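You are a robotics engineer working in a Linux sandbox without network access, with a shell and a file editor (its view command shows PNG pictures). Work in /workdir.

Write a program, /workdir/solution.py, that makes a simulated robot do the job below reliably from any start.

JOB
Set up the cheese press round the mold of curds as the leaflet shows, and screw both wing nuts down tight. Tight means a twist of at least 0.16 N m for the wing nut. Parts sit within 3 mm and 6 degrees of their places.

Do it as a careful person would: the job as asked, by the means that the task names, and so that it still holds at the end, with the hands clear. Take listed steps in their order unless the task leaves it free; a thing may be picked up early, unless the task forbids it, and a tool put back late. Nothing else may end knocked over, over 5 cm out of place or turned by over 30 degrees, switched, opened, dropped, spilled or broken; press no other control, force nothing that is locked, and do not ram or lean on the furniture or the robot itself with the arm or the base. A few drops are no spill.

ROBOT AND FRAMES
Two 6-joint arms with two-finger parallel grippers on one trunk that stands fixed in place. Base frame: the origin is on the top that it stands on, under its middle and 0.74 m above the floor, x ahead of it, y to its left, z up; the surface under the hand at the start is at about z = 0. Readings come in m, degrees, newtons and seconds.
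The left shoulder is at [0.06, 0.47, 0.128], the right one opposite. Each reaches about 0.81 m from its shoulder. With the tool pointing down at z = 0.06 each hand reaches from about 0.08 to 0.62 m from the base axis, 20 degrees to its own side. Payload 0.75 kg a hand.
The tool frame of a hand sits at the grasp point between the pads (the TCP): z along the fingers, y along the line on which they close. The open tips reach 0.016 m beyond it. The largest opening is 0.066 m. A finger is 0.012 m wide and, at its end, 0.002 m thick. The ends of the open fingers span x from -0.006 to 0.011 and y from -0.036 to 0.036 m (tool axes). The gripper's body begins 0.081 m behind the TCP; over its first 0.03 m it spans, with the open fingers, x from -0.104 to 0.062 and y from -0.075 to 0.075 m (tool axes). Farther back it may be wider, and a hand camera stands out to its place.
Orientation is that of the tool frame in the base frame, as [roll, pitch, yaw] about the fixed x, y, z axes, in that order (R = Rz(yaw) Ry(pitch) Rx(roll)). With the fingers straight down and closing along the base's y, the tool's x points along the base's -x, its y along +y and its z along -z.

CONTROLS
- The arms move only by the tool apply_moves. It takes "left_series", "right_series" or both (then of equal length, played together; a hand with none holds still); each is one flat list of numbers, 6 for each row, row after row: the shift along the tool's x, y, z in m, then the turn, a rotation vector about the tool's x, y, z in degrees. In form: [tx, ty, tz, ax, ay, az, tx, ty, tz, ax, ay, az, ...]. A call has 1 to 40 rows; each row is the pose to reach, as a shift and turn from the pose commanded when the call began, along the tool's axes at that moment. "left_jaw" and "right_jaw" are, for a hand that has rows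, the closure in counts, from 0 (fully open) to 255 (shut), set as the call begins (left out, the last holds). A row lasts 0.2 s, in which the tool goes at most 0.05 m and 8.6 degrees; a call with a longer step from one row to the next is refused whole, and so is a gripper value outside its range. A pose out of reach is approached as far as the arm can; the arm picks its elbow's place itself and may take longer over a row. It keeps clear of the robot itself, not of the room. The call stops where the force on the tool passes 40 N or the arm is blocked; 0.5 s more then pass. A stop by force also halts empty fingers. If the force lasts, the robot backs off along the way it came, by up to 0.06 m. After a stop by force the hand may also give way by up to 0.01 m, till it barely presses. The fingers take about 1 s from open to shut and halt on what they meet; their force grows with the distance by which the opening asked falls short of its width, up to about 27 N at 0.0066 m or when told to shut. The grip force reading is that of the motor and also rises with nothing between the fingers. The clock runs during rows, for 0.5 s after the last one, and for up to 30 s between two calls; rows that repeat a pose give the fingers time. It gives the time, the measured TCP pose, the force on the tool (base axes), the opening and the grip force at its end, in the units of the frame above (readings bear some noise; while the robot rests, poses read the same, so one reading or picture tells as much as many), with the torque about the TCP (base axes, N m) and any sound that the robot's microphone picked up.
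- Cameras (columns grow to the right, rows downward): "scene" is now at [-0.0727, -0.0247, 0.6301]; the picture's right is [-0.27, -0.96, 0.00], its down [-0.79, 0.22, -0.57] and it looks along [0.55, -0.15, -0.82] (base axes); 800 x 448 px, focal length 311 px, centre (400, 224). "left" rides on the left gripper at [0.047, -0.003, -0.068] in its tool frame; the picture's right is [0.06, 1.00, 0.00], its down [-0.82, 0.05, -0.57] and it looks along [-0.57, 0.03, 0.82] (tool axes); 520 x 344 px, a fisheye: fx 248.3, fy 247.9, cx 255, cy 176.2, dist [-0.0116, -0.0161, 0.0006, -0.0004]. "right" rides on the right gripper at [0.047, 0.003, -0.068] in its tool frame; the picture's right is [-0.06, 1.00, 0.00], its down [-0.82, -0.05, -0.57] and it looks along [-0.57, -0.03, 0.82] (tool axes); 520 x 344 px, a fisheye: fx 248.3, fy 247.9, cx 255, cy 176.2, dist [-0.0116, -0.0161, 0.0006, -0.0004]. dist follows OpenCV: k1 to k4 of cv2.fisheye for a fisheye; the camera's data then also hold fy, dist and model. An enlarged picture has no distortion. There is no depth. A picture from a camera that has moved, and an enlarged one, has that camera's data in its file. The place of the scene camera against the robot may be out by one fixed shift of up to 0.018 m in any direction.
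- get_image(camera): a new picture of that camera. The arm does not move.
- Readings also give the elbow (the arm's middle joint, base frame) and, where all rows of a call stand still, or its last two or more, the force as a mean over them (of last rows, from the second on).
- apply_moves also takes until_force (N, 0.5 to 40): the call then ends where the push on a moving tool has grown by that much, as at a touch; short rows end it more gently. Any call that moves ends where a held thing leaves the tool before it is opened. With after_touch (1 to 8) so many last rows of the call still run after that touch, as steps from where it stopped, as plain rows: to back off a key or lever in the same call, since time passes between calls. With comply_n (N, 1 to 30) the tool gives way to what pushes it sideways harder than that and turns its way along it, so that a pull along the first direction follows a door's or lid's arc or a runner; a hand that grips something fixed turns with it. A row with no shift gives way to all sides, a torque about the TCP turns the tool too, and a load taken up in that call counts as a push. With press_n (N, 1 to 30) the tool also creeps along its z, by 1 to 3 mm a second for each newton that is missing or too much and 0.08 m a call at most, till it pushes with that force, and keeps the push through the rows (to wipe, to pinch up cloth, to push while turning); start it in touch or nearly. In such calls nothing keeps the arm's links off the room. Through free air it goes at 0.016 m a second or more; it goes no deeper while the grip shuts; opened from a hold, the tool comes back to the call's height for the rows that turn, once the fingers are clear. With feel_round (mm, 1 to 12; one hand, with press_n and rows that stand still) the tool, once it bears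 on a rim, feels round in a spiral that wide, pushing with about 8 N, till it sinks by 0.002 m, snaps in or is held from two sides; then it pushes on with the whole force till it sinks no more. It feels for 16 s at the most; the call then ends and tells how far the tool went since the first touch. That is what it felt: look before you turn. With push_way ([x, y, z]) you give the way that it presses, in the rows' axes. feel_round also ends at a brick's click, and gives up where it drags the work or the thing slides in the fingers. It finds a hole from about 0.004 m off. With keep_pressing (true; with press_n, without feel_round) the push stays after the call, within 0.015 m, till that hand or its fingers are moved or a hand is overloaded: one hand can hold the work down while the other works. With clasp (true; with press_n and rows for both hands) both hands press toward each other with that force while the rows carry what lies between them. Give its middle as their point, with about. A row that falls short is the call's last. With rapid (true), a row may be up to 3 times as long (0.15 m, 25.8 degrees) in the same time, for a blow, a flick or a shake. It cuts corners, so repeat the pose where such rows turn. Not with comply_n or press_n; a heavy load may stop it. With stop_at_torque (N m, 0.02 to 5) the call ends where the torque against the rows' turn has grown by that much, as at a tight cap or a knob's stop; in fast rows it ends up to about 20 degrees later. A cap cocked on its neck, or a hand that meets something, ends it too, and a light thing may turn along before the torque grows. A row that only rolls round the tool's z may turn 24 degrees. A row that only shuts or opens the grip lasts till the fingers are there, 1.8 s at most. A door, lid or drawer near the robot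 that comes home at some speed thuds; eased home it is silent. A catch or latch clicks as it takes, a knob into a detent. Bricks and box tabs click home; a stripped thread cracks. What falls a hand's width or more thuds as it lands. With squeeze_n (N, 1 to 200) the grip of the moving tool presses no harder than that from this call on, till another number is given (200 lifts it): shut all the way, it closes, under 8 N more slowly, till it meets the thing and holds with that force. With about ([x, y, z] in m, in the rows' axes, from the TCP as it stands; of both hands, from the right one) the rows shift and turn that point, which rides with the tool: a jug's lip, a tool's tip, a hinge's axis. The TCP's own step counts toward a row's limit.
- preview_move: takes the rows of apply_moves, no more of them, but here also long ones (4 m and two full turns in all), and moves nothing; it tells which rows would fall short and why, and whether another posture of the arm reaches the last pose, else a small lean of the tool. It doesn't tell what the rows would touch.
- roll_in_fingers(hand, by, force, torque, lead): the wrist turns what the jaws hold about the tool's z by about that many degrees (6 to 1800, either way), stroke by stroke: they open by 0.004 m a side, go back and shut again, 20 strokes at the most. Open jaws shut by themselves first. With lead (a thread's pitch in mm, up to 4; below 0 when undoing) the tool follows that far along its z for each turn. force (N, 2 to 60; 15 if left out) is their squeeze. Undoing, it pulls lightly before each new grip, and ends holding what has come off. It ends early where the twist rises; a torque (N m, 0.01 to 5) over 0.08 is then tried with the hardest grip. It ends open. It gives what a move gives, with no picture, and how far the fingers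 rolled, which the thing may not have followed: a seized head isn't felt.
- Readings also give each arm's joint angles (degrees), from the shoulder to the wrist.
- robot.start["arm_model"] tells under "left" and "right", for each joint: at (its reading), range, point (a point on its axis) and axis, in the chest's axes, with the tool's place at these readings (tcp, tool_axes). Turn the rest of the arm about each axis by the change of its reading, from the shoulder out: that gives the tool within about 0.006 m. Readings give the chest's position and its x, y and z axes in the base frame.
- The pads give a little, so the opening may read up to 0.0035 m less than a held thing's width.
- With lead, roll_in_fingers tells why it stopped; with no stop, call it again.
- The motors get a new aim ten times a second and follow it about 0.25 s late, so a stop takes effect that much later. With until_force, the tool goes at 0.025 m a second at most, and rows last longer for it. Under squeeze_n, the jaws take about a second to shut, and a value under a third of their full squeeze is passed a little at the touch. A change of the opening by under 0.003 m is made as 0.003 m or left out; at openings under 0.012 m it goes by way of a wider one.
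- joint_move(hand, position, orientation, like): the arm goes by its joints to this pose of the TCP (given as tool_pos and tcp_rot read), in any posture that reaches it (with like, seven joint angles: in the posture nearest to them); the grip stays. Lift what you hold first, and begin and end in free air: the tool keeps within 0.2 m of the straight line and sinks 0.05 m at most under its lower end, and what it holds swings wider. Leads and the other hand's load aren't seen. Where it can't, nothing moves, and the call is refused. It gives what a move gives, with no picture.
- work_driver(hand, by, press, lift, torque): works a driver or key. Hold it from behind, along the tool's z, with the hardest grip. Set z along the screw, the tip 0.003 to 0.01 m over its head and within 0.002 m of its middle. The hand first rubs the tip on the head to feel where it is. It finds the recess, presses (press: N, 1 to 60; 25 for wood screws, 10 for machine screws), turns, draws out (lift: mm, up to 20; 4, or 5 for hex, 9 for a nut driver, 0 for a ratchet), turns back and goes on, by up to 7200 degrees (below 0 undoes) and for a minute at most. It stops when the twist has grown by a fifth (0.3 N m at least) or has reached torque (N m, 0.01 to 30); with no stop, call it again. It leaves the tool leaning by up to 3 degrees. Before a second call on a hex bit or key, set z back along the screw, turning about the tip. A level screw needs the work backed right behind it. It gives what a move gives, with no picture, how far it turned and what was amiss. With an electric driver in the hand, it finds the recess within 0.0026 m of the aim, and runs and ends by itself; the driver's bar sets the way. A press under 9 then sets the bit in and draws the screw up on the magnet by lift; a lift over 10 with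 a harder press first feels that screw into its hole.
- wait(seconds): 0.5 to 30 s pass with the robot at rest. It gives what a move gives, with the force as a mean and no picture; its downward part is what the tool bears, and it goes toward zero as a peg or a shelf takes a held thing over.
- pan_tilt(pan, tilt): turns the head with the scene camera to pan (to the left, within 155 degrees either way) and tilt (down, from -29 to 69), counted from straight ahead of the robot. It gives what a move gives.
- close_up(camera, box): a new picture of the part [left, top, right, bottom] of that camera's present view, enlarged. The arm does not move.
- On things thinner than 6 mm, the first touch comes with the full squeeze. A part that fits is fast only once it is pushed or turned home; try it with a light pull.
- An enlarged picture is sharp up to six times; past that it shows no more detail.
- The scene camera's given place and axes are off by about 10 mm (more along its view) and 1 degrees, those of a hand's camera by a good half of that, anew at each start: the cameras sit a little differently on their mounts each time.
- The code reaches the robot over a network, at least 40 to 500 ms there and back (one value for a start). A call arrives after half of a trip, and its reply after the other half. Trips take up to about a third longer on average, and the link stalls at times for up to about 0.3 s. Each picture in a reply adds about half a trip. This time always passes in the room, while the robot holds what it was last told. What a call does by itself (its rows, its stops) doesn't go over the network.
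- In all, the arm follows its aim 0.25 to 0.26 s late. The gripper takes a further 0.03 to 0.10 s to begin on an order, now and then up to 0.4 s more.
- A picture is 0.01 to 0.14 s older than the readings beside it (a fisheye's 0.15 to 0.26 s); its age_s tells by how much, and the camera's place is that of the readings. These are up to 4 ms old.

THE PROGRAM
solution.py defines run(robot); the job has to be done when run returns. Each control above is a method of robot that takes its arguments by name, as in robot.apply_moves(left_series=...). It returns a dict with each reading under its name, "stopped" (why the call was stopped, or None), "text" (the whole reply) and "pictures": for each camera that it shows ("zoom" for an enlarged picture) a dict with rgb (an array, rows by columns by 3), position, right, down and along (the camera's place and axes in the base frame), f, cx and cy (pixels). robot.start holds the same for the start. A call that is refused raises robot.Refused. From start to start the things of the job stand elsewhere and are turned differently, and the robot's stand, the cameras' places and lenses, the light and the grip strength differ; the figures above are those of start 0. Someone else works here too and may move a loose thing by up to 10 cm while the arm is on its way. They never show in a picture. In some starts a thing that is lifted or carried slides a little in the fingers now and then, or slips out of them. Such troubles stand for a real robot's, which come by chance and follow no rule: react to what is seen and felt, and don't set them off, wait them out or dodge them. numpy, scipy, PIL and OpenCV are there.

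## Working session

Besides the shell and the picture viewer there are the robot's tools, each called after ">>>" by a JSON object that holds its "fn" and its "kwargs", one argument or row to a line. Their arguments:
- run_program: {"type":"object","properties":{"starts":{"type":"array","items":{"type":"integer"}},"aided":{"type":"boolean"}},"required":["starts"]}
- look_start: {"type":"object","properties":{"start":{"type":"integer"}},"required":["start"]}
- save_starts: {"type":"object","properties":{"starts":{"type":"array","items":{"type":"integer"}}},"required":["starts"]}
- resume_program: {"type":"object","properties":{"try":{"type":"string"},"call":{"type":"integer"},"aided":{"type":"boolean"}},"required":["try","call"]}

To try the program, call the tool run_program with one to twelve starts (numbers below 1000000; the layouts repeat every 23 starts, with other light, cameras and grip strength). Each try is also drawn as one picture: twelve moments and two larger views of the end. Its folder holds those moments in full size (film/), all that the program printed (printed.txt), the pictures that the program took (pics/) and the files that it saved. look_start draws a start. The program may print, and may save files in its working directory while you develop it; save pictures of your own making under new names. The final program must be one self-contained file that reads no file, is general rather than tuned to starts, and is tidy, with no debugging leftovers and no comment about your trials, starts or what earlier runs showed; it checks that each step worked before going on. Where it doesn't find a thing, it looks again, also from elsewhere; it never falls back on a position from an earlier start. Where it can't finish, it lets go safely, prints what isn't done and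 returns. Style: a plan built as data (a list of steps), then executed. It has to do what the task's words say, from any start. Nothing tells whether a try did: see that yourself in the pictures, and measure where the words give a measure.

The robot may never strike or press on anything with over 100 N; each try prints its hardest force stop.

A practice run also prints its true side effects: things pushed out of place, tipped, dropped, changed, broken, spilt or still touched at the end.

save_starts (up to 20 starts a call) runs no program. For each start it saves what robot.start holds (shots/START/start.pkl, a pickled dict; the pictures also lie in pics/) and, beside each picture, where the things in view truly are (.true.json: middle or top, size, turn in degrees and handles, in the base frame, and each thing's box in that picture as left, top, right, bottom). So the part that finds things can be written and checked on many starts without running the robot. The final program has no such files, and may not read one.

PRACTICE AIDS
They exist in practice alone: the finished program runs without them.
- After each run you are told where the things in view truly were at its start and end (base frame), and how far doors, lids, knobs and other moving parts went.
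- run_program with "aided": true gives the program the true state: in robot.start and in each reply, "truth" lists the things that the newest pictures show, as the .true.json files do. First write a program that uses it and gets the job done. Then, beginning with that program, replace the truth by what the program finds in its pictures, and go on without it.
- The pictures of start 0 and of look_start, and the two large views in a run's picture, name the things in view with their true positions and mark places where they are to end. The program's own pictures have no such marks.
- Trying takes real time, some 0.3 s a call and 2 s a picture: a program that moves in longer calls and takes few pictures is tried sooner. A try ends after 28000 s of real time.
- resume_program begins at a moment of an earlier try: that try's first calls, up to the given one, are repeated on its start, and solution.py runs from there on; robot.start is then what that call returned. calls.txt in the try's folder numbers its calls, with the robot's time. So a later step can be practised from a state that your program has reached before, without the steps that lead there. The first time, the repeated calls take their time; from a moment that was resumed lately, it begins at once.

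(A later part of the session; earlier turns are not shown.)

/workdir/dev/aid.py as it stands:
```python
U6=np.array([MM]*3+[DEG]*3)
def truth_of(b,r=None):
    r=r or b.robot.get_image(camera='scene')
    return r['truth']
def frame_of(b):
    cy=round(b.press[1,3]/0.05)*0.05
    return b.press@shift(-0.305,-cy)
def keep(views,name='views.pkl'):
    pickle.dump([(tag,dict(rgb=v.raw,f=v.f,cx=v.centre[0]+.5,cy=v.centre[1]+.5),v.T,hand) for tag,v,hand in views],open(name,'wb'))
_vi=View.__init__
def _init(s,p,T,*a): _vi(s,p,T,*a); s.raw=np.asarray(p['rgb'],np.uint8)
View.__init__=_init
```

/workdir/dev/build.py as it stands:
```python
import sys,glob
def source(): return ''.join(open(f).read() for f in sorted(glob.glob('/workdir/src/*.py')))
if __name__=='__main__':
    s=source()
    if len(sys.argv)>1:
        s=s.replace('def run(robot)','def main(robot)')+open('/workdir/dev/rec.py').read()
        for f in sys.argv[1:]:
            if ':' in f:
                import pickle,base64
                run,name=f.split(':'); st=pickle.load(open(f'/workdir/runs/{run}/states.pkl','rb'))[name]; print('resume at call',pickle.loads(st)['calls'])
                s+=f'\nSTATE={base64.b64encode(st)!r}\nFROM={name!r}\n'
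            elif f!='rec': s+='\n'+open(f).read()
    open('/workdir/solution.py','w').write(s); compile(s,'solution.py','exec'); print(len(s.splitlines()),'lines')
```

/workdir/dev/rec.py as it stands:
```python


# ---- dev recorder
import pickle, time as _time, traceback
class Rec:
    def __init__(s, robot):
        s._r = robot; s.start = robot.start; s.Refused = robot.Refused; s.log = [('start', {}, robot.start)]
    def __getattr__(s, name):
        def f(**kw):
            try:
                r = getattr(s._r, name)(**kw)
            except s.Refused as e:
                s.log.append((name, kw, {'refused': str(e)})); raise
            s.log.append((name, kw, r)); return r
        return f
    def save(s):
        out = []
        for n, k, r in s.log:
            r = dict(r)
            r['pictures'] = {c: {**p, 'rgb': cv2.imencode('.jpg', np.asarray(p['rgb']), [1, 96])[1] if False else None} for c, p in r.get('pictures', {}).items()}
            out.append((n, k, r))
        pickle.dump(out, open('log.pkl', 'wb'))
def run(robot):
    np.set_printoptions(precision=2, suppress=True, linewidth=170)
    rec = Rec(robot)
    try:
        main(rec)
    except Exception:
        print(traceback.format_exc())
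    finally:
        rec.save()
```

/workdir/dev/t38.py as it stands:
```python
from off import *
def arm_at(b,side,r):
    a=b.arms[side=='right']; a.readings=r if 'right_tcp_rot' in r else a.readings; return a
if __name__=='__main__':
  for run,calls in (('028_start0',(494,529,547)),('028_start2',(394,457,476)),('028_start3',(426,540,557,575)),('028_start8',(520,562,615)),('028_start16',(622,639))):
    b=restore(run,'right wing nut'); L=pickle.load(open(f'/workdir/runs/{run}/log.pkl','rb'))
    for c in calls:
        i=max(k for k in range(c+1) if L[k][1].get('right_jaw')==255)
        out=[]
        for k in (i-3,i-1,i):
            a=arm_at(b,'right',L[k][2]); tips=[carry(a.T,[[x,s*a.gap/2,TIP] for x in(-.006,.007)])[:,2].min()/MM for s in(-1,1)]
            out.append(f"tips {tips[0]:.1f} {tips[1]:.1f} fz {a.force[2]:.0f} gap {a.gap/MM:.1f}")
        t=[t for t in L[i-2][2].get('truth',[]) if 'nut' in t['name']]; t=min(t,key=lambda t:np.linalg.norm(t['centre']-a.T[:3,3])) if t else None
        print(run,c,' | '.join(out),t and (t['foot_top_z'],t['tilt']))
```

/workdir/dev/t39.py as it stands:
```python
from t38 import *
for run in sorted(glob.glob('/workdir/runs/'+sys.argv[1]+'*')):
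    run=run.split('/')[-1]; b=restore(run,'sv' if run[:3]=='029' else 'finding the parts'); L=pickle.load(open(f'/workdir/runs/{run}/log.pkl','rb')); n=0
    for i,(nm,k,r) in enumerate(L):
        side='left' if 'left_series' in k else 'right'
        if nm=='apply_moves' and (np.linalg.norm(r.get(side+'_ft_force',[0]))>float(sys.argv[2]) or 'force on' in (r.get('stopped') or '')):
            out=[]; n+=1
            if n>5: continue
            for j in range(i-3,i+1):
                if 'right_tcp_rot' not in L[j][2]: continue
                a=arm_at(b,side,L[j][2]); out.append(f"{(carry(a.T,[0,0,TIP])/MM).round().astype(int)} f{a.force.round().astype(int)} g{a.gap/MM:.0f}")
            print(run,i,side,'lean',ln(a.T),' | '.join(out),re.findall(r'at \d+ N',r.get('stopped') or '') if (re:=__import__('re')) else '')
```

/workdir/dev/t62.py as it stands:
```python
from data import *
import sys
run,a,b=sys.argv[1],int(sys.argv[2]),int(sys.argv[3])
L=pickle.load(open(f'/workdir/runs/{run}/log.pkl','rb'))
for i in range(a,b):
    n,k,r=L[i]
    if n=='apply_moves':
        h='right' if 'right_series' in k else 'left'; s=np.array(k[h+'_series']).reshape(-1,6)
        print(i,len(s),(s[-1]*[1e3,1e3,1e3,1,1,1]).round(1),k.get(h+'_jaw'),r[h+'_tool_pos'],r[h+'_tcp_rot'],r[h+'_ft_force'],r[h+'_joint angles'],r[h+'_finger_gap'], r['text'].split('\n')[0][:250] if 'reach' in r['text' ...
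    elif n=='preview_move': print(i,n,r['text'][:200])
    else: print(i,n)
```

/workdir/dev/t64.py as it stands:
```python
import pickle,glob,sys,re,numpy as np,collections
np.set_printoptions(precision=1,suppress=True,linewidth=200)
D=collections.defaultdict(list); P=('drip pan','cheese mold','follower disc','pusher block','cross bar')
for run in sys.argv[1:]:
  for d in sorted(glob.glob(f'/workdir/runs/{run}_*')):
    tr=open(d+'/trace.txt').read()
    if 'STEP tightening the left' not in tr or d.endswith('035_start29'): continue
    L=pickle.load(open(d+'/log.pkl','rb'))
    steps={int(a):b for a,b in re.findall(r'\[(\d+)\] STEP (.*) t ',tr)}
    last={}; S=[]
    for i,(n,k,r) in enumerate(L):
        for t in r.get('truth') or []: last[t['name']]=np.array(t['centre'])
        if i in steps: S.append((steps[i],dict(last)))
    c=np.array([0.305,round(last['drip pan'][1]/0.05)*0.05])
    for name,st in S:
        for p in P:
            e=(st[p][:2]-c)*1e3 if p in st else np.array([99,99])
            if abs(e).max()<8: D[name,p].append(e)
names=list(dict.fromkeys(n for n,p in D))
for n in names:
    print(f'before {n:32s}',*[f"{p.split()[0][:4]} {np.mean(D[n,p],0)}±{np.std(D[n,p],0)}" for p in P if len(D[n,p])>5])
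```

```bash
cd /workdir/dev; sed -i "s/'STEP tightening the left'/'STEP clearing'/" t64.py; python3 t64.py 037; grep -E "SETBACK" ../runs/037_*/trace.txt | cut -c9-190; for f in ../runs/037_*/trace.txt; do echo $(basename $(dirname $f)) $(grep -c lowered $f) $(grep lowered $f | sed -E 's/.*left ([-0-9.]+) .*/\1/' | tr '\n' ' '); done; python3 t39.py 037 25 | tail -20
```

```text
before mold                             drip [0.  0.1]±[0.7 0.6]
before follower                         drip [ 0.1 -0. ]±[0.6 0.6] chee [0.3 0.4]±[0.4 0.6]
before pusher                           drip [0.2 0.1]±[0.7 0.8] chee [0.1 0.2]±[0.3 0.6] foll [-0.2  0.1]±[0.4 0.8]
before cross bar                        drip [ 0.2 -0.1]±[0.7 0.6] chee [-0.1  0.3]±[0.3 0.4] foll [0.3 0.6]±[0.6 0.8] push [-0.2  0.2]±[0.8 0.7]
before right collar                     drip [ 0.2 -0.1]±[0.7 0.6] chee [0.  0.3]±[0.4 0.4] foll [0.  0.2]±[0.6 0.7] push [-0.2  0. ]±[1.1 0.8] cros [-0.6 -0.4]±[0.5 0.6]
before clearing the hands               drip [ 0.2 -0.1]±[0.7 0.6] chee [0.  0.3]±[0.4 0.4] foll [0.  0.2]±[0.6 0.7] push [-0.2  0.1]±[1.1 0.8] cros [-0.6 -0.3]±[0.5 0.6]
037_start47/trace.txt:[112] SETBACK the part has slid in the fingers ['main', 'persist', 'mount', 'take']
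037_start50/trace.txt:[143] SETBACK the right arm was stopped: stopped in row 8 (right hand): the held thing left the tool; the commanded pose is now the measured one ['persist', 'mo
037_start53/trace.txt:[271] SETBACK the part has been moved ['persist', 'mount', 'take', 'check_unmoved']
037_start58/trace.txt:[183] SETBACK the part has been moved ['persist', 'mount', 'take', 'check_unmoved']
037_start58/trace.txt:[341] SETBACK the part has been moved ['persist', 'mount', 'take', 'check_unmoved']
037_start59/trace.txt:[118] SETBACK the left hand is held back ['persist', 'mount', 'insert', 'align']
037_start61/trace.txt:[164] SETBACK the part has been moved ['persist', 'mount', 'take', 'check_unmoved']
037_start62/trace.txt:[184] SETBACK the right arm was stopped: stopped in row 8 (right hand): the held thing left the tool; the commanded pose is now the measured one ['persist', 'mo
037_start62/trace.txt:[296] SETBACK the right arm was stopped: stopped in row 8 (right hand): the held thing left the tool; the commanded pose is now the measured one ['persist', 'mo
037_start47 7 0.2 -0.2 9.4 7.0 2.3 20.3 -1.3
037_start50 6 -0.0 0.0 9.2 7.3 1.5 -1.5
037_start53 6 0.7 0.1 9.4 8.7 1.4 -0.4
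037_start55 6 0.4 0.1 8.9 8.3 2.0 -0.1
037_start56 6 2.0 0.1 8.5 8.0 1.5 0.0
037_start57 6 -0.1 -0.1 8.8 7.3 3.0 -0.8
037_start58 7 -0.7 0.3 9.5 8.8 8.7 2.1 -0.5
037_start59 6 0.6 -0.2 8.8 7.5 2.6 0.4
037_start60 6 1.7 0.7 9.2 9.2 2.5 0.3
037_start61 8 0.4 0.2 0.2 9.1 8.3 8.5 1.7 0.4
037_start62 8 -0.5 -0.2 8.9 0.1 0.5 10.2 2.8 -0.4
037_start64 6 0.9 0.2 9.8 7.1 0.8 -0.5
```

```bash
cd /workdir/dev; awk -F'[][]' '$2>=85 && $2<=175' ../runs/037_start59/trace.txt | cut -c1-200; python3 t62.py 037_start59 104 128 | cut -c1-230; echo; awk -F'[][]' '$2>=335 && $2<=385' ../runs/036_start55/trace.txt | cut -c1-200;  python3 t62.py 036_start55 343 353 | cut -c1-230
```

```text
[90]   lowered [315.4 -59.1  50.5] -> [315.9 -58.4  33.6] left 0.6 [2.2, -5.9, 9.5] err [0.44 0.3  0.46]
[98]  seen pan 0.76 [316.15 -58.65  44.14] tilt 0.3 roll 0 err [0.77 0.12 0.14]
[98] STEP mold t 257.1
[103]  seen mold 0.77 [463.58 297.02  52.7 ] tilt 0.3 roll -0 err [ 0.1  -0.76 -0.3 ]
[103]  move left cost 0.33 width 3 open 17 gripcost 0.00 lean 0 0 to [315.64 -58.7   37.  ] 0 0.1 s 
[113]   held mold 0.83 [ 0.3 -0.2  0.7  0.8 -0.  -0.4] gap 2.7 err [-0.3  -0.39  0.02]
[116]   held mold 0.78 [ 0.  -0.2  0.3 -0.1 -0.  -0.1] gap 2.7 err [-0.38 -0.28  0.1 ]
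[118] SETBACK the left hand is held back ['persist', 'mount', 'insert', 'align']
[156] found 2 views 16 s {'mold': [[460, 295, 52]], 'follower': [[351, -300, 25]], 'pusher': [[377, -387, 34]], 'bar': [[516, -302, 20]], 'collar': [[294, -446, 16], [170, -252, 6]], 'nut': [[241, -42
[160]  seen mold 0.79 [460.17 295.1   52.63] tilt 0.2 roll 0 err [-0.29  0.31 -0.37]
[160]  move left cost 0.36 width 3 open 17 gripcost 0.00 lean 0 0 to [315.64 -58.7   37.  ] 0 0.1 s 
[168]   held mold 0.68 [ 1.   0.4  1.2  1.   0.1 -0.6] gap 3.5 err [ 0.27  0.03 -1.44]
[168]   held mold 0.60 [-0.1 -0.1 -5.2  0.5  1.3 -0.1] gap 3.5 err [ 0.79 -0.56 -1.56]
[168]   held mold 0.42 [ 0.1  0.1 -4.4  0.8  0.4 -0.1] gap 3.5 err [ 1.09 -0.74 -9.71]
[168]   held mold 0.36 [ 0.1 -0.5 -0.2  0.2  1.1 -0.4] gap 3.5 err [  0.31  -0.5  -20.34]
[168]   held mold 0.42 [ 0.5 -0.1  4.6  1.4  0.  -0.5] gap 3.5 err [  0.2   -0.89 -33.17]
[175]   held mold 0.79 [ 0.1 -0.2 -1.  -0.2 -0.1 -0.3] gap 3.5 err [ 0.06 -0.09 -0.21]
104 3 [0. 0. 0. 0. 0. 0.] 189 [0.488, 0.3339, 0.1701] [-167.3, 31.0, 60.4] [-6.7, 0.9, -1.1] [7.8, 34.9, 0.0, 55.7, 24.6, 112.5, -110.5] 0.0179 
105 13 [-47.  -33.4  81.5 -25.4  24.6 -51.9] None [0.4059, 0.2927, 0.1263] [179.9, -1.3, 110.0] [7.6, -2.5, -0.7] [27.6, 8.9, 0.0, 98.3, -1.0, 73.7, -42.1] 0.0179 
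106 close_up
107 5 [-2.  -0.3 47.3  1.4  0.5 -0.1] None [0.4069, 0.2895, 0.089] [-179.7, -1.0, 110.1] [0.9, -0.1, 1.4] [27.7, 11.8, 0.0, 101.9, -0.5, 67.3, -42.1] 0.0179 
108 2 [ 1.2  0.5  1.5  0.   0.  -0. ] None [0.4067, 0.29, 0.0871] [-179.7, -1.0, 110.0] [0.0, 0.3, 1.9] [27.7, 11.9, 0.0, 102.1, -0.5, 66.9, -42.1] 0.0179 
109 2 [ 0.5  0.3 -0.1 -0.   0.  -0.1] None [0.4071, 0.2907, 0.0867] [-179.6, -1.0, 109.9] [-0.6, 0.3, 2.1] [27.6, 12.0, 0.0, 102.2, -0.5, 66.9, -42.3] 0.0179 
110 close_up
111 3 [0. 0. 0. 0. 0. 0.] 255 [0.4073, 0.291, 0.0857] [-179.7, -0.9, 109.6] [1.4, -0.4, 5.5] [27.4, 12.0, 0.0, 102.4, -0.4, 66.5, -42.9] 0.0027 
112 8 [ -1.3   1.6 -50.1  -1.1  -1.2   0.1] None [0.4049, 0.2917, 0.1183] [-178.6, -1.8, 109.8] [1.6, -1.1, -8.7] [27.5, 10.2, 0.0, 98.3, -0.2, 73.8, -42.7] 0.0027 
113 close_up
114 10 [-192.7  -90.5  -78.7   -1.6    1.1   23.7] None [0.3864, 0.078, 0.2059] [178.7, -2.3, 85.9] [-7.7, 9.1, -8.1] [51.2, 34.8, 0.0, 42.7, -2.6, 103.4, -43.6] 0.0027 
115 8 [-121.8 -117.5   54.8   -0.1   -1.4   17.2] None [0.2627, -0.032, 0.1431] [179.1, -2.2, 68.6] [-4.7, 10.2, -6.4] [68.8, 42.5, 0.0, 41.0, -2.2, 97.5, -42.9] 0.0027 
116 close_up
117 4 [ 4.1 -1.   8.9 -0.5 -1.4  0.4] None [0.2658, -0.0291, 0.1178] [179.7, -1.6, 68.6] [4.9, -13.1, -4.2] [68.1, 41.5, 0.0, 47.8, -1.4, 91.8, -43.4] 0.0027 
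118 2 [-3.2 -1.2 -7.5 -0.8 -0.2  0.5] None [0.2651, -0.0309, 0.1242] [178.9, -1.3, 68.3] [6.0, -14.1, -3.4] [68.4, 41.1, 0.0, 47.2, -1.7, 91.9, -43.4] 0.0027 
119 3 [0. 0. 0. 0. 0. 0.] 255 [0.265, -0.0308, 0.1247] [178.8, -1.3, 68.3] [5.3, -13.4, -4.0] [68.4, 41.0, 0.0, 47.4, -1.8, 91.8, -43.4] 0.0027 
120 8 [ -0.4   1.5 -23.3   1.2   1.2  -0.1] None [0.265, -0.031, 0.1643] [178.8, -1.4, 68.5] [-3.1, 8.7, -7.4] [68.4, 42.7, 0.0, 36.5, -1.9, 101.0, -43.5] 0.0027 
121 8 [167.1  52.1 -65.   -0.3  -0.6 -18.2] None [0.3764, 0.1017, 0.2209] [179.4, -0.9, 86.6] [7.5, -9.4, -1.5] [49.8, 27.5, 0.0, 52.1, -1.1, 100.6, -43.8] 0.0027 
122 9 [189.7  18.   67.9   1.2   0.5 -24. ] None [0.4055, 0.2905, 0.1581] [-178.9, -0.3, 110.3] [7.2, -4.5, -4.0] [27.2, 7.6, 0.0, 93.9, 0.5, 79.5, -42.6] 0.0027 
123 2 [-0.4  0.6 13.   1.   1.1 -0. ] None [0.405, 0.2909, 0.1558] [-179.0, -0.3, 110.3] [-0.2, -0.4, -3.0] [27.2, 7.5, 0.0, 94.5, 0.5, 78.9, -42.6] 0.0027 
124 2 [ 0.1 -0.2  3.   0.1  0.1  0. ] None [0.405, 0.291, 0.1536] [-179.1, -0.3, 110.3] [0.4, -0.2, -1.8] [27.2, 7.6, 0.0, 94.8, 0.5, 78.5, -42.6] 0.0027 
125 2 [ 0.1 -0.3  3.   0.1  0.1  0.3] None [0.4051, 0.2908, 0.1503] [-179.1, -0.3, 110.4] [0.3, 0.2, -3.1] [27.2, 7.7, 0.0, 95.2, 0.5, 77.9, -42.6] 0.0027 
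126 2 [-0.3  0.2  3.  -0.  -0.   0. ] None [0.4049, 0.2909, 0.1472] [-179.0, -0.3, 110.4] [-0.2, -0.3, -1.6] [27.2, 7.9, 0.0, 95.6, 0.5, 77.4, -42.6] 0.0027 
127 2 [-0.4  0.1  3.  -0.  -0.   0. ] None [0.4053, 0.2908, 0.1449] [-179.0, -0.3, 110.4] [0.2, 1.1, -1.9] [27.2, 8.0, 0.0, 95.9, 0.5, 77.0, -42.6] 0.0027 

[340]  seen collar 0.87 [143.98 -77.73   6.85] tilt 0.3 roll -0 err [ 0.03  0.26 -0.15]
[340]  move left cost 1.39 width 22 open 36 gripcost 0.40 lean 0 0 to [314.2   51.38 169.48] 0 3.3 s 
[350] SETBACK the left hand is held back ['persist', 'mount', 'take', 'align']
[356] found 2 views 5 s {'collar': [[145, -78, 6]], 'nut': [[252, -343, 19], [201, -372, 19]]}
[361]  seen collar 0.91 [143.93 -77.33   6.94] tilt 0.7 roll -0 err [-0.01  0.66 -0.06]
[361]  move left cost 1.39 width 22 open 36 gripcost 0.40 lean 1 0 to [314.2   51.38 169.48] 0 3.5 s 
[376]   held collar 0.87 [ 0.1 -0.7 -0.8  0.5 -0.7 -0.1] gap 20.8 err [0.34 0.25 0.31]
[379]   held collar 0.74 [-0.1 -0.   0.1 -0.2  0.2  0. ] gap 20.8 err [ 0.02  0.17 -0.13]
[385]   align 6 calls [ 0.1  0.7 -0.3  0.   0.   0. ]
343 3 [0. 0. 0. 0. 0. 0.] 116 [0.2524, 0.561, 0.2872] [-177.2, -0.9, -173.9] [-0.7, -0.3, -0.7] [-27.5, -25.2, 0.0, 103.4, 2.3, 103.8, -20.9] 0.0364 
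344 24 [  45.3 -492.1   85.    -4.     1.3   99.3] None [0.2543, 0.066, 0.2188] [179.0, -1.8, 86.7] [-2.6, 6.3, -1.8] [65.1, 18.8, 0.0, 66.3, -1.7, 96.0, -28.4] 0.0364 
345 10 [-158.1 -114.5  154.3   -0.    -1.6   18. ] None [0.1383, -0.078, 0.0585] [179.1, -0.9, 68.3] [-1.3, 8.5, -0.1] [82.3, 45.9, 0.0, 51.0, -1.3, 83.5, -29.3] 0.0364 
346 2 [-2.4 -1.6 -2.   0.2 -0.1 -0.5] None [0.1379, -0.082, 0.0607] [179.0, -0.7, 68.8] [-1.2, 10.3, -1.6] [82.4, 46.8, 0.0, 48.9, -1.2, 84.5, -28.7] 0.0364 
347 2 [  0.8  -1.3 -15.8  -0.6  -1.5   0.3] None [0.1368, -0.0823, 0.0612] [179.1, -0.6, 68.8] [1.6, -10.0, -0.8] [82.5, 46.8, 0.0, 48.9, -1.1, 84.5, -28.7] 0.0364 
348 close_up
349 6 [ 5.9 -4.5 65.5  1.4  2.4  0.2] None [0.1347, -0.0796, 0.0152] [179.4, -1.1, 68.7] [0.6, -0.2, 1.1] [82.6, 48.6, 0.0, 54.3, -1.1, 77.8, -28.5] 0.0364 
350 2 [-10.2   8.7 -38.8  -2.3  -4.4   0. ] None [0.1368, -0.0863, 0.0306] [178.4, 0.9, 68.3] [0.0, -0.9, -2.1] [82.5, 47.5, 0.0, 53.3, -1.0, 77.6, -29.1] 0.0364 
351 13 [ -1.9   2.4 -98.8   1.1   1.9  -0.1] None [0.1368, -0.0872, 0.1476] [178.5, 0.8, 68.5] [-1.3, 9.3, -2.1] [82.5, 48.8, 0.0, 28.3, -1.0, 101.5, -29.3] 0.0364 
352 9 [ 163.1   82.7 -155.5   -1.4   -1.4  -18.3] None [0.2746, 0.0364, 0.293] [178.7, 2.0, 87.1] [0.5, 1.0, -3.1] [63.7, 33.0, 0.0, 28.1, -0.3, 116.6, -29.3] 0.0364 
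```

```bash
cd /workdir; python3 dev/build.py dev/aid.py dev/trace.py
```

```text
2080 lines
```

>>> {"fn": "run_program", "kwargs": {
  "starts": [70,73,76,77,80,82,83,84,87,88,92,95],
  "aided": true
}}

```text
start 70: the program ran to its end; ended at 1610 s after 768 calls; force stops 0; side effects: none; picture: runs/038_start70/film.png
truly, at the start (base frame, m): drip pan middle [0.24, 0.305, 0.021], turned -57.0 degrees; cheese mold middle [0.414, 0.319, 0.053], turned -171.0 degrees; follower disc middle [0.333, -0.329, 0.026], turned 0.0 degrees; pusher block middle [0.308, -0.492, 0.035], turned -75.0 degrees; cross bar middle [0.453, -0.395, 0.02], turned 103.0 degrees; thrust collar middle [0.205, -0.224, 0.017], turned 9.0 degrees; thrust collar middle [0.16, -0.369, 0.007], turned -20.0 degrees; wing nut middle [0.215, -0.349, 0.019], turned 166.0 degrees; wing nut middle [0.225, -0.482, 0.019], turned -23.0 degrees; blue peg board middle [0.358, -0.363, 0.009], turned -91.0 degrees; blue cutting board middle [0.341, 0.292, 0.005], turned -93.0 degrees
truly, at the end (base frame, m): drip pan middle [0.305, -0.049, 0.044], turned -130.0 degrees; cheese mold middle [0.305, -0.05, 0.079], turned 151.0 degrees; follower disc middle [0.304, -0.05, 0.105], turned 36.0 degrees; pusher block middle [0.304, -0.049, 0.124], turned -8.0 degrees; cross bar middle [0.304, -0.049, 0.159], turned 90.0 degrees; thrust collar middle [0.305, 0.05, 0.176], turned 100.0 degrees; thrust collar middle [0.305, -0.15, 0.176], turned 0.0 degrees; wing nut middle [0.305, 0.05, 0.195], turned 96.0 degrees; wing nut middle [0.305, -0.15, 0.195], turned 151.0 degrees; blue peg board middle [0.358, -0.363, 0.009], turned -91.0 degrees; blue cutting board middle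 [0.341, 0.293, 0.005], turned -93.0 degrees
The right wing nut bore a twist of 0.52 N m.
The left wing nut bore a twist of 0.65 N m.
The press is set up and tight.
cpu 285

start 73: the program ran to its end; ended at 1632 s after 729 calls; force stops 0; side effects: none; picture: runs/038_start73/film.png
truly, at the start (base frame, m): drip pan middle [0.183, 0.321, 0.021], turned 6.0 degrees; cheese mold middle [0.473, 0.351, 0.053], turned 65.0 degrees; follower disc middle [0.358, -0.229, 0.026], turned 158.0 degrees; pusher block middle [0.396, -0.43, 0.035], turned 18.0 degrees; cross bar middle [0.455, -0.305, 0.02], turned -90.0 degrees; thrust collar middle [0.251, -0.257, 0.017], turned 81.0 degrees; thrust collar middle [0.17, -0.269, 0.007], turned 28.0 degrees; wing nut middle [0.223, -0.354, 0.019], turned -161.0 degrees; wing nut middle [0.249, -0.44, 0.019], turned -141.0 degrees; blue peg board middle [0.355, -0.305, 0.009], turned -90.0 degrees; blue cutting board middle [0.32, 0.346, 0.005], turned -100.0 degrees; cheese press base middle [0.305, 0.0, 0.095], turned -90.0 degrees
truly, at the end (base frame, m): drip pan middle [0.304, 0.0, 0.044], turned 34.0 degrees; cheese mold middle [0.304, 0.0, 0.079], turned -12.0 degrees; follower disc middle [0.305, 0.001, 0.105], turned -177.0 degrees; pusher block middle [0.305, 0.001, 0.124], turned 83.0 degrees; cross bar middle [0.305, 0.0, 0.159], turned -90.0 degrees; thrust collar middle [0.304, -0.1, 0.176], turned 88.0 degrees; thrust collar middle [0.305, 0.1, 0.176], turned -71.0 degrees; wing nut middle [0.305, 0.1, 0.195], turned 46.0 degrees; wing nut middle [0.305, -0.1, 0.195], turned 123.0 degrees; blue cutting board middle [0.32, 0.346, 0.005], turned -100.0 degrees; blue peg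 board middle [0.355, -0.305, 0.009], turned -90.0 degrees
The right wing nut bore a twist of 0.43 N m.
The left wing nut bore a twist of 0.55 N m.
The press is set up and tight.
cpu 273

start 76: the program ran to its end; ended at 1474 s after 777 calls; force stops 0; side effects: none; picture: runs/038_start76/film.png
truly, at the start (base frame, m): drip pan middle [0.24, 0.402, 0.021], turned -7.0 degrees; cheese mold middle [0.41, 0.418, 0.053], turned -47.0 degrees; follower disc middle [0.311, -0.199, 0.026], turned 162.0 degrees; pusher block middle [0.41, -0.358, 0.035], turned -136.0 degrees; cross bar middle [0.469, -0.179, 0.02], turned 102.0 degrees; thrust collar middle [0.226, -0.218, 0.017], turned 85.0 degrees; thrust collar middle [0.277, -0.303, 0.017], turned 36.0 degrees; wing nut middle [0.207, -0.382, 0.019], turned -79.0 degrees; wing nut middle [0.163, -0.313, 0.009], turned 32.0 degrees; cheese press base middle [0.305, 0.05, 0.095], turned -90.0 degrees; blue peg board middle [0.355, -0.255, 0.009], turned -90.0 degrees; cheese press leaflet middle [0.644, 0.055, 0.133], turned -90.0 degrees; blue cutting board middle [0.332, 0.373, 0.005], turned -96.0 degrees
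truly, at the end (base frame, m): drip pan middle [0.305, 0.051, 0.044], turned -87.0 degrees; cheese mold middle [0.305, 0.05, 0.079], turned -115.0 degrees; follower disc middle [0.305, 0.05, 0.105], turned -167.0 degrees; pusher block middle [0.305, 0.05, 0.124], turned -51.0 degrees; cross bar middle [0.305, 0.05, 0.159], turned 90.0 degrees; thrust collar middle [0.305, 0.15, 0.176], turned 142.0 degrees; thrust collar middle [0.305, -0.049, 0.176], turned 61.0 degrees; wing nut middle [0.305, -0.05, 0.195], turned 160.0 degrees; wing nut middle [0.305, 0.15, 0.195], turned 40.0 degrees; blue cutting board middle [0.332, 0.373, 0.005], turned -96.0 degrees; blue peg board middle [0.355, -0.255, 0.009], turned -90.0 degrees
The right wing nut bore a twist of 0.43 N m.
The left wing nut bore a twist of 0.44 N m.
The press is set up and tight.
cpu 322

start 77: the program ran to its end; ended at 1464 s after 800 calls; force stops 0; side effects: none; picture: runs/038_start77/film.png
truly, at the start (base frame, m): drip pan middle [0.194, 0.172, 0.021], turned -87.0 degrees; cheese mold middle [0.441, 0.299, 0.053], turned -83.0 degrees; follower disc middle [0.363, -0.33, 0.026], turned -19.0 degrees; pusher block middle [0.393, -0.43, 0.035], turned 25.0 degrees; cross bar middle [0.455, -0.373, 0.02], turned -93.0 degrees; thrust collar middle [0.143, -0.319, 0.007], turned -121.0 degrees; thrust collar middle [0.208, -0.441, 0.017], turned 124.0 degrees; wing nut middle [0.217, -0.324, 0.019], turned 137.0 degrees; wing nut middle [0.172, -0.381, 0.009], turned 143.0 degrees; blue cutting board middle [0.32, 0.237, 0.005], turned -89.0 degrees; blue peg board middle [0.355, -0.369, 0.009], turned -93.0 degrees
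truly, at the end (base frame, m): drip pan middle [0.306, -0.05, 0.044], turned -123.0 degrees; cheese mold middle [0.306, -0.049, 0.079], turned -121.0 degrees; follower disc middle [0.305, -0.049, 0.105], turned 11.0 degrees; pusher block middle [0.305, -0.05, 0.124], turned 100.0 degrees; cross bar middle [0.305, -0.05, 0.159], turned -91.0 degrees; thrust collar middle [0.305, -0.15, 0.176], turned -133.0 degrees; thrust collar middle [0.308, 0.05, 0.176], turned 36.0 degrees; wing nut middle [0.305, -0.15, 0.195], turned 149.0 degrees; wing nut middle [0.307, 0.05, 0.195], turned 120.0 degrees; blue peg board middle [0.355, -0.369, 0.009], turned -93.0 degrees; blue cutting board middle [0.32, 0.237, 0.005], turned -89.0 degrees
The right wing nut bore a twist of 0.51 N m.
The left wing nut bore a twist of 0.49 N m.
The press is set up and tight.
cpu 287

start 80: the program ran to its end; ended at 1567 s after 681 calls; force stops 0; side effects: none; picture: runs/038_start80/film.png
truly, at the start (base frame, m): drip pan middle [0.227, 0.39, 0.021], turned -124.0 degrees; cheese mold middle [0.402, 0.334, 0.053], turned -84.0 degrees; follower disc middle [0.34, -0.24, 0.026], turned -90.0 degrees; pusher block middle [0.366, -0.418, 0.035], turned 78.0 degrees; cross bar middle [0.48, -0.269, 0.02], turned 108.0 degrees; thrust collar middle [0.209, -0.171, 0.017], turned -170.0 degrees; thrust collar middle [0.229, -0.381, 0.017], turned 79.0 degrees; wing nut middle [0.177, -0.301, 0.011], turned 70.0 degrees; wing nut middle [0.15, -0.236, 0.009], turned -15.0 degrees; cheese press base middle [0.305, 0.0, 0.095], turned -90.0 degrees; blue peg board middle [0.355, -0.305, 0.009], turned -90.0 degrees; cheese press leaflet middle [0.645, 0.0,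 0.133], turned -90.0 degrees; blue cutting board middle [0.347, 0.349, 0.005], turned -84.0 degrees
truly, at the end (base frame, m): drip pan middle [0.305, 0.001, 0.044], turned 163.0 degrees; cheese mold middle [0.305, 0.0, 0.079], turned -127.0 degrees; follower disc middle [0.305, 0.0, 0.105], turned -63.0 degrees; pusher block middle [0.304, 0.0, 0.124], turned 129.0 degrees; cross bar middle [0.305, -0.001, 0.159], turned 90.0 degrees; thrust collar middle [0.305, 0.1, 0.176], turned -140.0 degrees; thrust collar middle [0.305, -0.1, 0.176], turned 103.0 degrees; wing nut middle [0.305, 0.1, 0.195], turned 37.0 degrees; wing nut middle [0.305, -0.1, 0.195], turned -19.0 degrees; blue cutting board middle [0.347, 0.349, 0.005], turned -84.0 degrees; blue peg board middle [0.355, -0.305, 0.009], turned -90.0 degrees
The right wing nut bore a twist of 0.45 N m.
The left wing nut bore a twist of 0.47 N m.
The press is set up and tight.
cpu 270

start 82: the program ran to its end; ended at 1864 s after 874 calls; force stops 0; side effects: none; picture: runs/038_start82/film.png
truly, at the start (base frame, m): drip pan middle [0.243, 0.184, 0.021], turned -101.0 degrees; cheese mold middle [0.452, 0.307, 0.053], turned 84.0 degrees; follower disc middle [0.34, -0.29, 0.026], turned -90.0 degrees; pusher block middle [0.367, -0.378, 0.035], turned -139.0 degrees; cross bar middle [0.506, -0.293, 0.02], turned 94.0 degrees; thrust collar middle [0.284, -0.437, 0.017], turned 57.0 degrees; thrust collar middle [0.16, -0.243, 0.007], turned 60.0 degrees; wing nut middle [0.177, -0.322, 0.009], turned 89.0 degrees; wing nut middle [0.231, -0.412, 0.019], turned 81.0 degrees; blue cutting board middle [0.31, 0.254, 0.005], turned -89.0 degrees; blue peg board middle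 [0.355, -0.355, 0.009], turned -90.0 degrees; cheese press base middle [0.305, -0.05, 0.095], turned -90.0 degrees
truly, at the end (base frame, m): drip pan middle [0.305, -0.049, 0.044], turned -99.0 degrees; cheese mold middle [0.306, -0.05, 0.079], turned 35.0 degrees; follower disc middle [0.305, -0.049, 0.105], turned -52.0 degrees; pusher block middle [0.306, -0.049, 0.124], turned -108.0 degrees; cross bar middle [0.306, -0.051, 0.159], turned 90.0 degrees; thrust collar middle [0.306, 0.05, 0.176], turned 24.0 degrees; thrust collar middle [0.305, -0.15, 0.176], turned 46.0 degrees; wing nut middle [0.305, 0.05, 0.195], turned -146.0 degrees; wing nut middle [0.305, -0.15, 0.195], turned 40.0 degrees; blue peg board middle [0.355, -0.355, 0.009], turned -90.0 degrees; blue cutting board middle [0.31, 0.254, 0.005], turned -89.0 degrees
The right wing nut bore a twist of 0.41 N m.
The left wing nut bore a twist of 0.45 N m.
The press is set up and tight.
cpu 390

start 83: the program ran to its end; ended at 1774 s after 852 calls; force stops 0; side effects: none; picture: runs/038_start83/film.png
truly, at the start (base frame, m): drip pan middle [0.235, 0.285, 0.021], turned -74.0 degrees; cheese mold middle [0.443, 0.248, 0.053], turned -33.0 degrees; follower disc middle [0.312, -0.251, 0.026], turned -58.0 degrees; pusher block middle [0.387, -0.421, 0.035], turned 4.0 degrees; cross bar middle [0.455, -0.355, 0.02], turned -90.0 degrees; thrust collar middle [0.293, -0.4, 0.017], turned 89.0 degrees; thrust collar middle [0.196, -0.354, 0.017], turned -155.0 degrees; wing nut middle [0.179, -0.262, 0.01], turned -103.0 degrees; wing nut middle [0.224, -0.508, 0.009], turned 28.0 degrees; cheese press base middle [0.305, -0.05, 0.095], turned -90.0 degrees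; blue peg board middle [0.355, -0.355, 0.009], turned -90.0 degrees; blue cutting board middle [0.308, 0.249, 0.005], turned -96.0 degrees; cheese press leaflet middle [0.641, -0.051, 0.133], turned -90.0 degrees
truly, at the end (base frame, m): drip pan middle [0.306, -0.051, 0.044], turned -88.0 degrees; cheese mold middle [0.306, -0.05, 0.079], turned -65.0 degrees; follower disc middle [0.305, -0.05, 0.105], turned -16.0 degrees; pusher block middle [0.304, -0.05, 0.124], turned 38.0 degrees; cross bar middle [0.305, -0.049, 0.159], turned -90.0 degrees; thrust collar middle [0.305, -0.15, 0.176], turned 144.0 degrees; thrust collar middle [0.304, 0.05, 0.176], turned -1.0 degrees; wing nut middle [0.305, -0.15, 0.195], turned 158.0 degrees; wing nut middle [0.305, 0.05, 0.195], turned -116.0 degrees; blue peg board middle [0.355, -0.355, 0.009], turned -90.0 degrees; blue cutting board middle [0.308, 0.249, 0.005], turned -96.0 degrees
The right wing nut bore a twist of 0.59 N m.
The left wing nut bore a twist of 0.46 N m.
The press is set up and tight.
cpu 396

start 84: the program ran to its end; ended at 1447 s after 748 calls; force stops 0; side effects: none; picture: runs/038_start84/film.png
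truly, at the start (base frame, m): drip pan middle [0.21, 0.279, 0.021], turned 83.0 degrees; cheese mold middle [0.407, 0.313, 0.053], turned 72.0 degrees; follower disc middle [0.334, -0.277, 0.026], turned -108.0 degrees; pusher block middle [0.399, -0.418, 0.035], turned -121.0 degrees; cross bar middle [0.455, -0.303, 0.02], turned -86.0 degrees; thrust collar middle [0.149, -0.237, 0.007], turned -165.0 degrees; thrust collar middle [0.212, -0.431, 0.017], turned -4.0 degrees; wing nut middle [0.243, -0.309, 0.019], turned -90.0 degrees; wing nut middle [0.283, -0.402, 0.019], turned -86.0 degrees; cheese press base middle [0.305, 0.0, 0.095], turned -90.0 degrees; blue peg board middle [0.355, -0.309, 0.009], turned -86.0 degrees; cheese press leaflet middle [0.645, 0.0, 0.133], turned -90.0 degrees; blue cutting board middle [0.366, 0.35, 0.005], turned -89.0 degrees
truly, at the end (base frame, m): drip pan middle [0.305, 0.0, 0.044], turned 30.0 degrees; cheese mold middle [0.305, 0.0, 0.079], turned 46.0 degrees; follower disc middle [0.305, 0.001, 0.105], turned -87.0 degrees; pusher block middle [0.305, 0.001, 0.124], turned -91.0 degrees; cross bar middle [0.305, -0.001, 0.159], turned -90.0 degrees; thrust collar middle [0.305, -0.1, 0.176], turned -172.0 degrees; thrust collar middle [0.305, 0.099, 0.176], turned -164.0 degrees; wing nut middle [0.305, 0.1, 0.195], turned 40.0 degrees; wing nut middle [0.305, -0.1, 0.195], turned 143.0 degrees; blue cutting board middle [0.366, 0.35, 0.005], turned -89.0 degrees; blue peg board middle [0.355, -0.309, 0.009], turned -86.0 degrees
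The right wing nut bore a twist of 0.51 N m.
The left wing nut bore a twist of 0.44 N m.
The press is set up and tight.
cpu 327

start 87: the program ran to its end; ended at 1712 s after 809 calls; force stops 0; side effects: none; picture: runs/038_start87/film.png
truly, at the start (base frame, m): drip pan middle [0.184, 0.299, 0.021], turned -59.0 degrees; cheese mold middle [0.456, 0.395, 0.053], turned 65.0 degrees; follower disc middle [0.343, -0.216, 0.026], turned -105.0 degrees; pusher block middle [0.355, -0.338, 0.035], turned -119.0 degrees; cross bar middle [0.433, -0.235, 0.02], turned -91.0 degrees; thrust collar middle [0.255, -0.241, 0.017], turned -73.0 degrees; thrust collar middle [0.217, -0.32, 0.017], turned 165.0 degrees; wing nut middle [0.156, -0.302, 0.009], turned 116.0 degrees; wing nut middle [0.215, -0.393, 0.011], turned 180.0 degrees; blue cutting board middle [0.345, 0.353, 0.005], turned -88.0 degrees; blue peg board middle [0.333, -0.234, 0.009], turned -91.0 degrees
truly, at the end (base frame, m): drip pan middle [0.305, 0.051, 0.044], turned -92.0 degrees; cheese mold middle [0.305, 0.051, 0.079], turned 22.0 degrees; follower disc middle [0.305, 0.05, 0.105], turned -80.0 degrees; pusher block middle [0.304, 0.049, 0.124], turned -52.0 degrees; cross bar middle [0.304, 0.049, 0.159], turned -90.0 degrees; thrust collar middle [0.305, 0.149, 0.176], turned -24.0 degrees; thrust collar middle [0.305, -0.05, 0.176], turned -176.0 degrees; wing nut middle [0.305, -0.05, 0.195], turned -35.0 degrees; wing nut middle [0.305, 0.15, 0.195], turned 53.0 degrees; blue cutting board middle [0.345, 0.353, 0.005], turned -88.0 degrees; blue peg board middle [0.333, -0.234, 0.009], turned -91.0 degrees
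The right wing nut bore a twist of 0.41 N m.
The left wing nut bore a twist of 0.55 N m.
The press is set up and tight.
cpu 327

start 88: the program ran to its end; ended at 1531 s after 816 calls; force stops 0; side effects: none; picture: runs/038_start88/film.png
truly, at the start (base frame, m): drip pan middle [0.196, 0.29, 0.021], turned 19.0 degrees; cheese mold middle [0.455, 0.393, 0.053], turned 167.0 degrees; follower disc middle [0.328, -0.191, 0.026], turned -88.0 degrees; pusher block middle [0.271, -0.426, 0.021], turned 173.0 degrees; cross bar middle [0.445, -0.253, 0.02], turned -88.0 degrees; thrust collar middle [0.194, -0.284, 0.017], turned 31.0 degrees; thrust collar middle [0.185, -0.368, 0.017], turned 73.0 degrees; wing nut middle [0.238, -0.408, 0.012], turned 114.0 degrees; wing nut middle [0.232, -0.204, 0.019], turned -91.0 degrees; blue cutting board middle [0.343, 0.333, 0.005], turned -90.0 degrees; blue peg board middle [0.345, -0.256, 0.009], turned -88.0 degrees; cheese press base middle [0.305, 0.05, 0.095], turned -90.0 degrees
truly, at the end (base frame, m): drip pan middle [0.306, 0.05, 0.044], turned 0.0 degrees; cheese mold middle [0.305, 0.05, 0.079], turned 121.0 degrees; follower disc middle [0.305, 0.05, 0.105], turned -55.0 degrees; pusher block middle [0.305, 0.05, 0.124], turned 129.0 degrees; cross bar middle [0.305, 0.05, 0.159], turned -90.0 degrees; thrust collar middle [0.305, -0.05, 0.176], turned 33.0 degrees; thrust collar middle [0.305, 0.149, 0.176], turned 159.0 degrees; wing nut middle [0.305, 0.15, 0.195], turned 75.0 degrees; wing nut middle [0.305, -0.05, 0.195], turned 161.0 degrees; blue cutting board middle [0.343, 0.333, 0.005], turned -90.0 degrees; blue peg board middle [0.345, -0.256, 0.009],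 turned -88.0 degrees
The right wing nut bore a twist of 0.58 N m.
The left wing nut bore a twist of 0.42 N m.
The press is set up and tight.
cpu 326

start 92: the program ran to its end; ended at 1590 s after 830 calls; force stops 0; side effects: none; picture: runs/038_start92/film.png
truly, at the start (base frame, m): drip pan middle [0.174, 0.251, 0.02], turned -39.0 degrees; cheese mold middle [0.464, 0.299, 0.053], turned -140.0 degrees; follower disc middle [0.444, -0.352, 0.026], turned -7.0 degrees; pusher block middle [0.336, -0.332, 0.035], turned 160.0 degrees; cross bar middle [0.433, -0.45, 0.02], turned -177.0 degrees; thrust collar middle [0.19, -0.469, 0.011], turned 99.0 degrees; thrust collar middle [0.292, -0.275, 0.017], turned -153.0 degrees; wing nut middle [0.168, -0.239, 0.009], turned -91.0 degrees; wing nut middle [0.191, -0.34, 0.009], turned 61.0 degrees; blue cutting board middle [0.349, 0.299, 0.005], turned -87.0 degrees; blue peg board middle [0.363, -0.337, 0.009], turned -88.0 degrees
truly, at the end (base frame, m): drip pan middle [0.305, -0.05, 0.044], turned -89.0 degrees; cheese mold middle [0.305, -0.05, 0.079], turned -175.0 degrees; follower disc middle [0.305, -0.05, 0.105], turned 43.0 degrees; pusher block middle [0.304, -0.051, 0.124], turned -135.0 degrees; cross bar middle [0.305, -0.051, 0.159], turned -90.0 degrees; thrust collar middle [0.305, 0.049, 0.176], turned -158.0 degrees; thrust collar middle [0.305, -0.15, 0.176], turned -139.0 degrees; wing nut middle [0.305, 0.05, 0.195], turned 88.0 degrees; wing nut middle [0.305, -0.15, 0.195], turned 150.0 degrees; blue peg board middle [0.363, -0.337, 0.009], turned -88.0 degrees; blue cutting board middle [0.349, 0.299, 0.005], turned -87.0 degrees
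The right wing nut bore a twist of 0.50 N m.
The left wing nut bore a twist of 0.48 N m.
The press is set up and tight.
cpu 318

start 95: the program ran to its end; ended at 1650 s after 909 calls; force stops 0; side effects: none; picture: runs/038_start95/film.png
truly, at the start (base frame, m): drip pan middle [0.197, 0.323, 0.021], turned 103.0 degrees; cheese mold middle [0.487, 0.349, 0.053], turned 167.0 degrees; follower disc middle [0.34, -0.19, 0.026], turned -90.0 degrees; pusher block middle [0.326, -0.363, 0.035], turned 103.0 degrees; cross bar middle [0.474, -0.207, 0.02], turned 69.0 degrees; thrust collar middle [0.155, -0.31, 0.007], turned 103.0 degrees; thrust collar middle [0.168, -0.132, 0.01], turned -86.0 degrees; wing nut middle [0.138, -0.135, 0.009], turned 62.0 degrees; wing nut middle [0.175, -0.39, 0.009], turned 148.0 degrees; cheese press base middle [0.305, 0.05, 0.095], turned -90.0 degrees; blue peg board middle [0.355, -0.255, 0.009], turned -90.0 degrees; cheese press leaflet middle [0.645, 0.05, 0.133], turned -90.0 degrees; blue cutting board middle [0.345, 0.347, 0.005], turned -84.0 degrees
truly, at the end (base frame, m): drip pan middle [0.305, 0.05, 0.044], turned 55.0 degrees; cheese mold middle [0.305, 0.051, 0.079], turned 120.0 degrees; follower disc middle [0.305, 0.051, 0.105], turned -43.0 degrees; pusher block middle [0.305, 0.051, 0.124], turned -158.0 degrees; cross bar middle [0.305, 0.05, 0.159], turned 89.0 degrees; thrust collar middle [0.305, -0.049, 0.176], turned 105.0 degrees; thrust collar middle [0.305, 0.15, 0.176], turned -133.0 degrees; wing nut middle [0.305, 0.15, 0.195], turned 44.0 degrees; wing nut middle [0.305, -0.05, 0.195], turned -19.0 degrees; blue cutting board middle [0.345, 0.347,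 0.005], turned -84.0 degrees; blue peg board middle [0.355, -0.255, 0.009], turned -90.0 degrees
The right wing nut bore a twist of 0.42 N m.
The left wing nut bore a twist of 0.44 N m.
The press is set up and tight.
cpu 361
```

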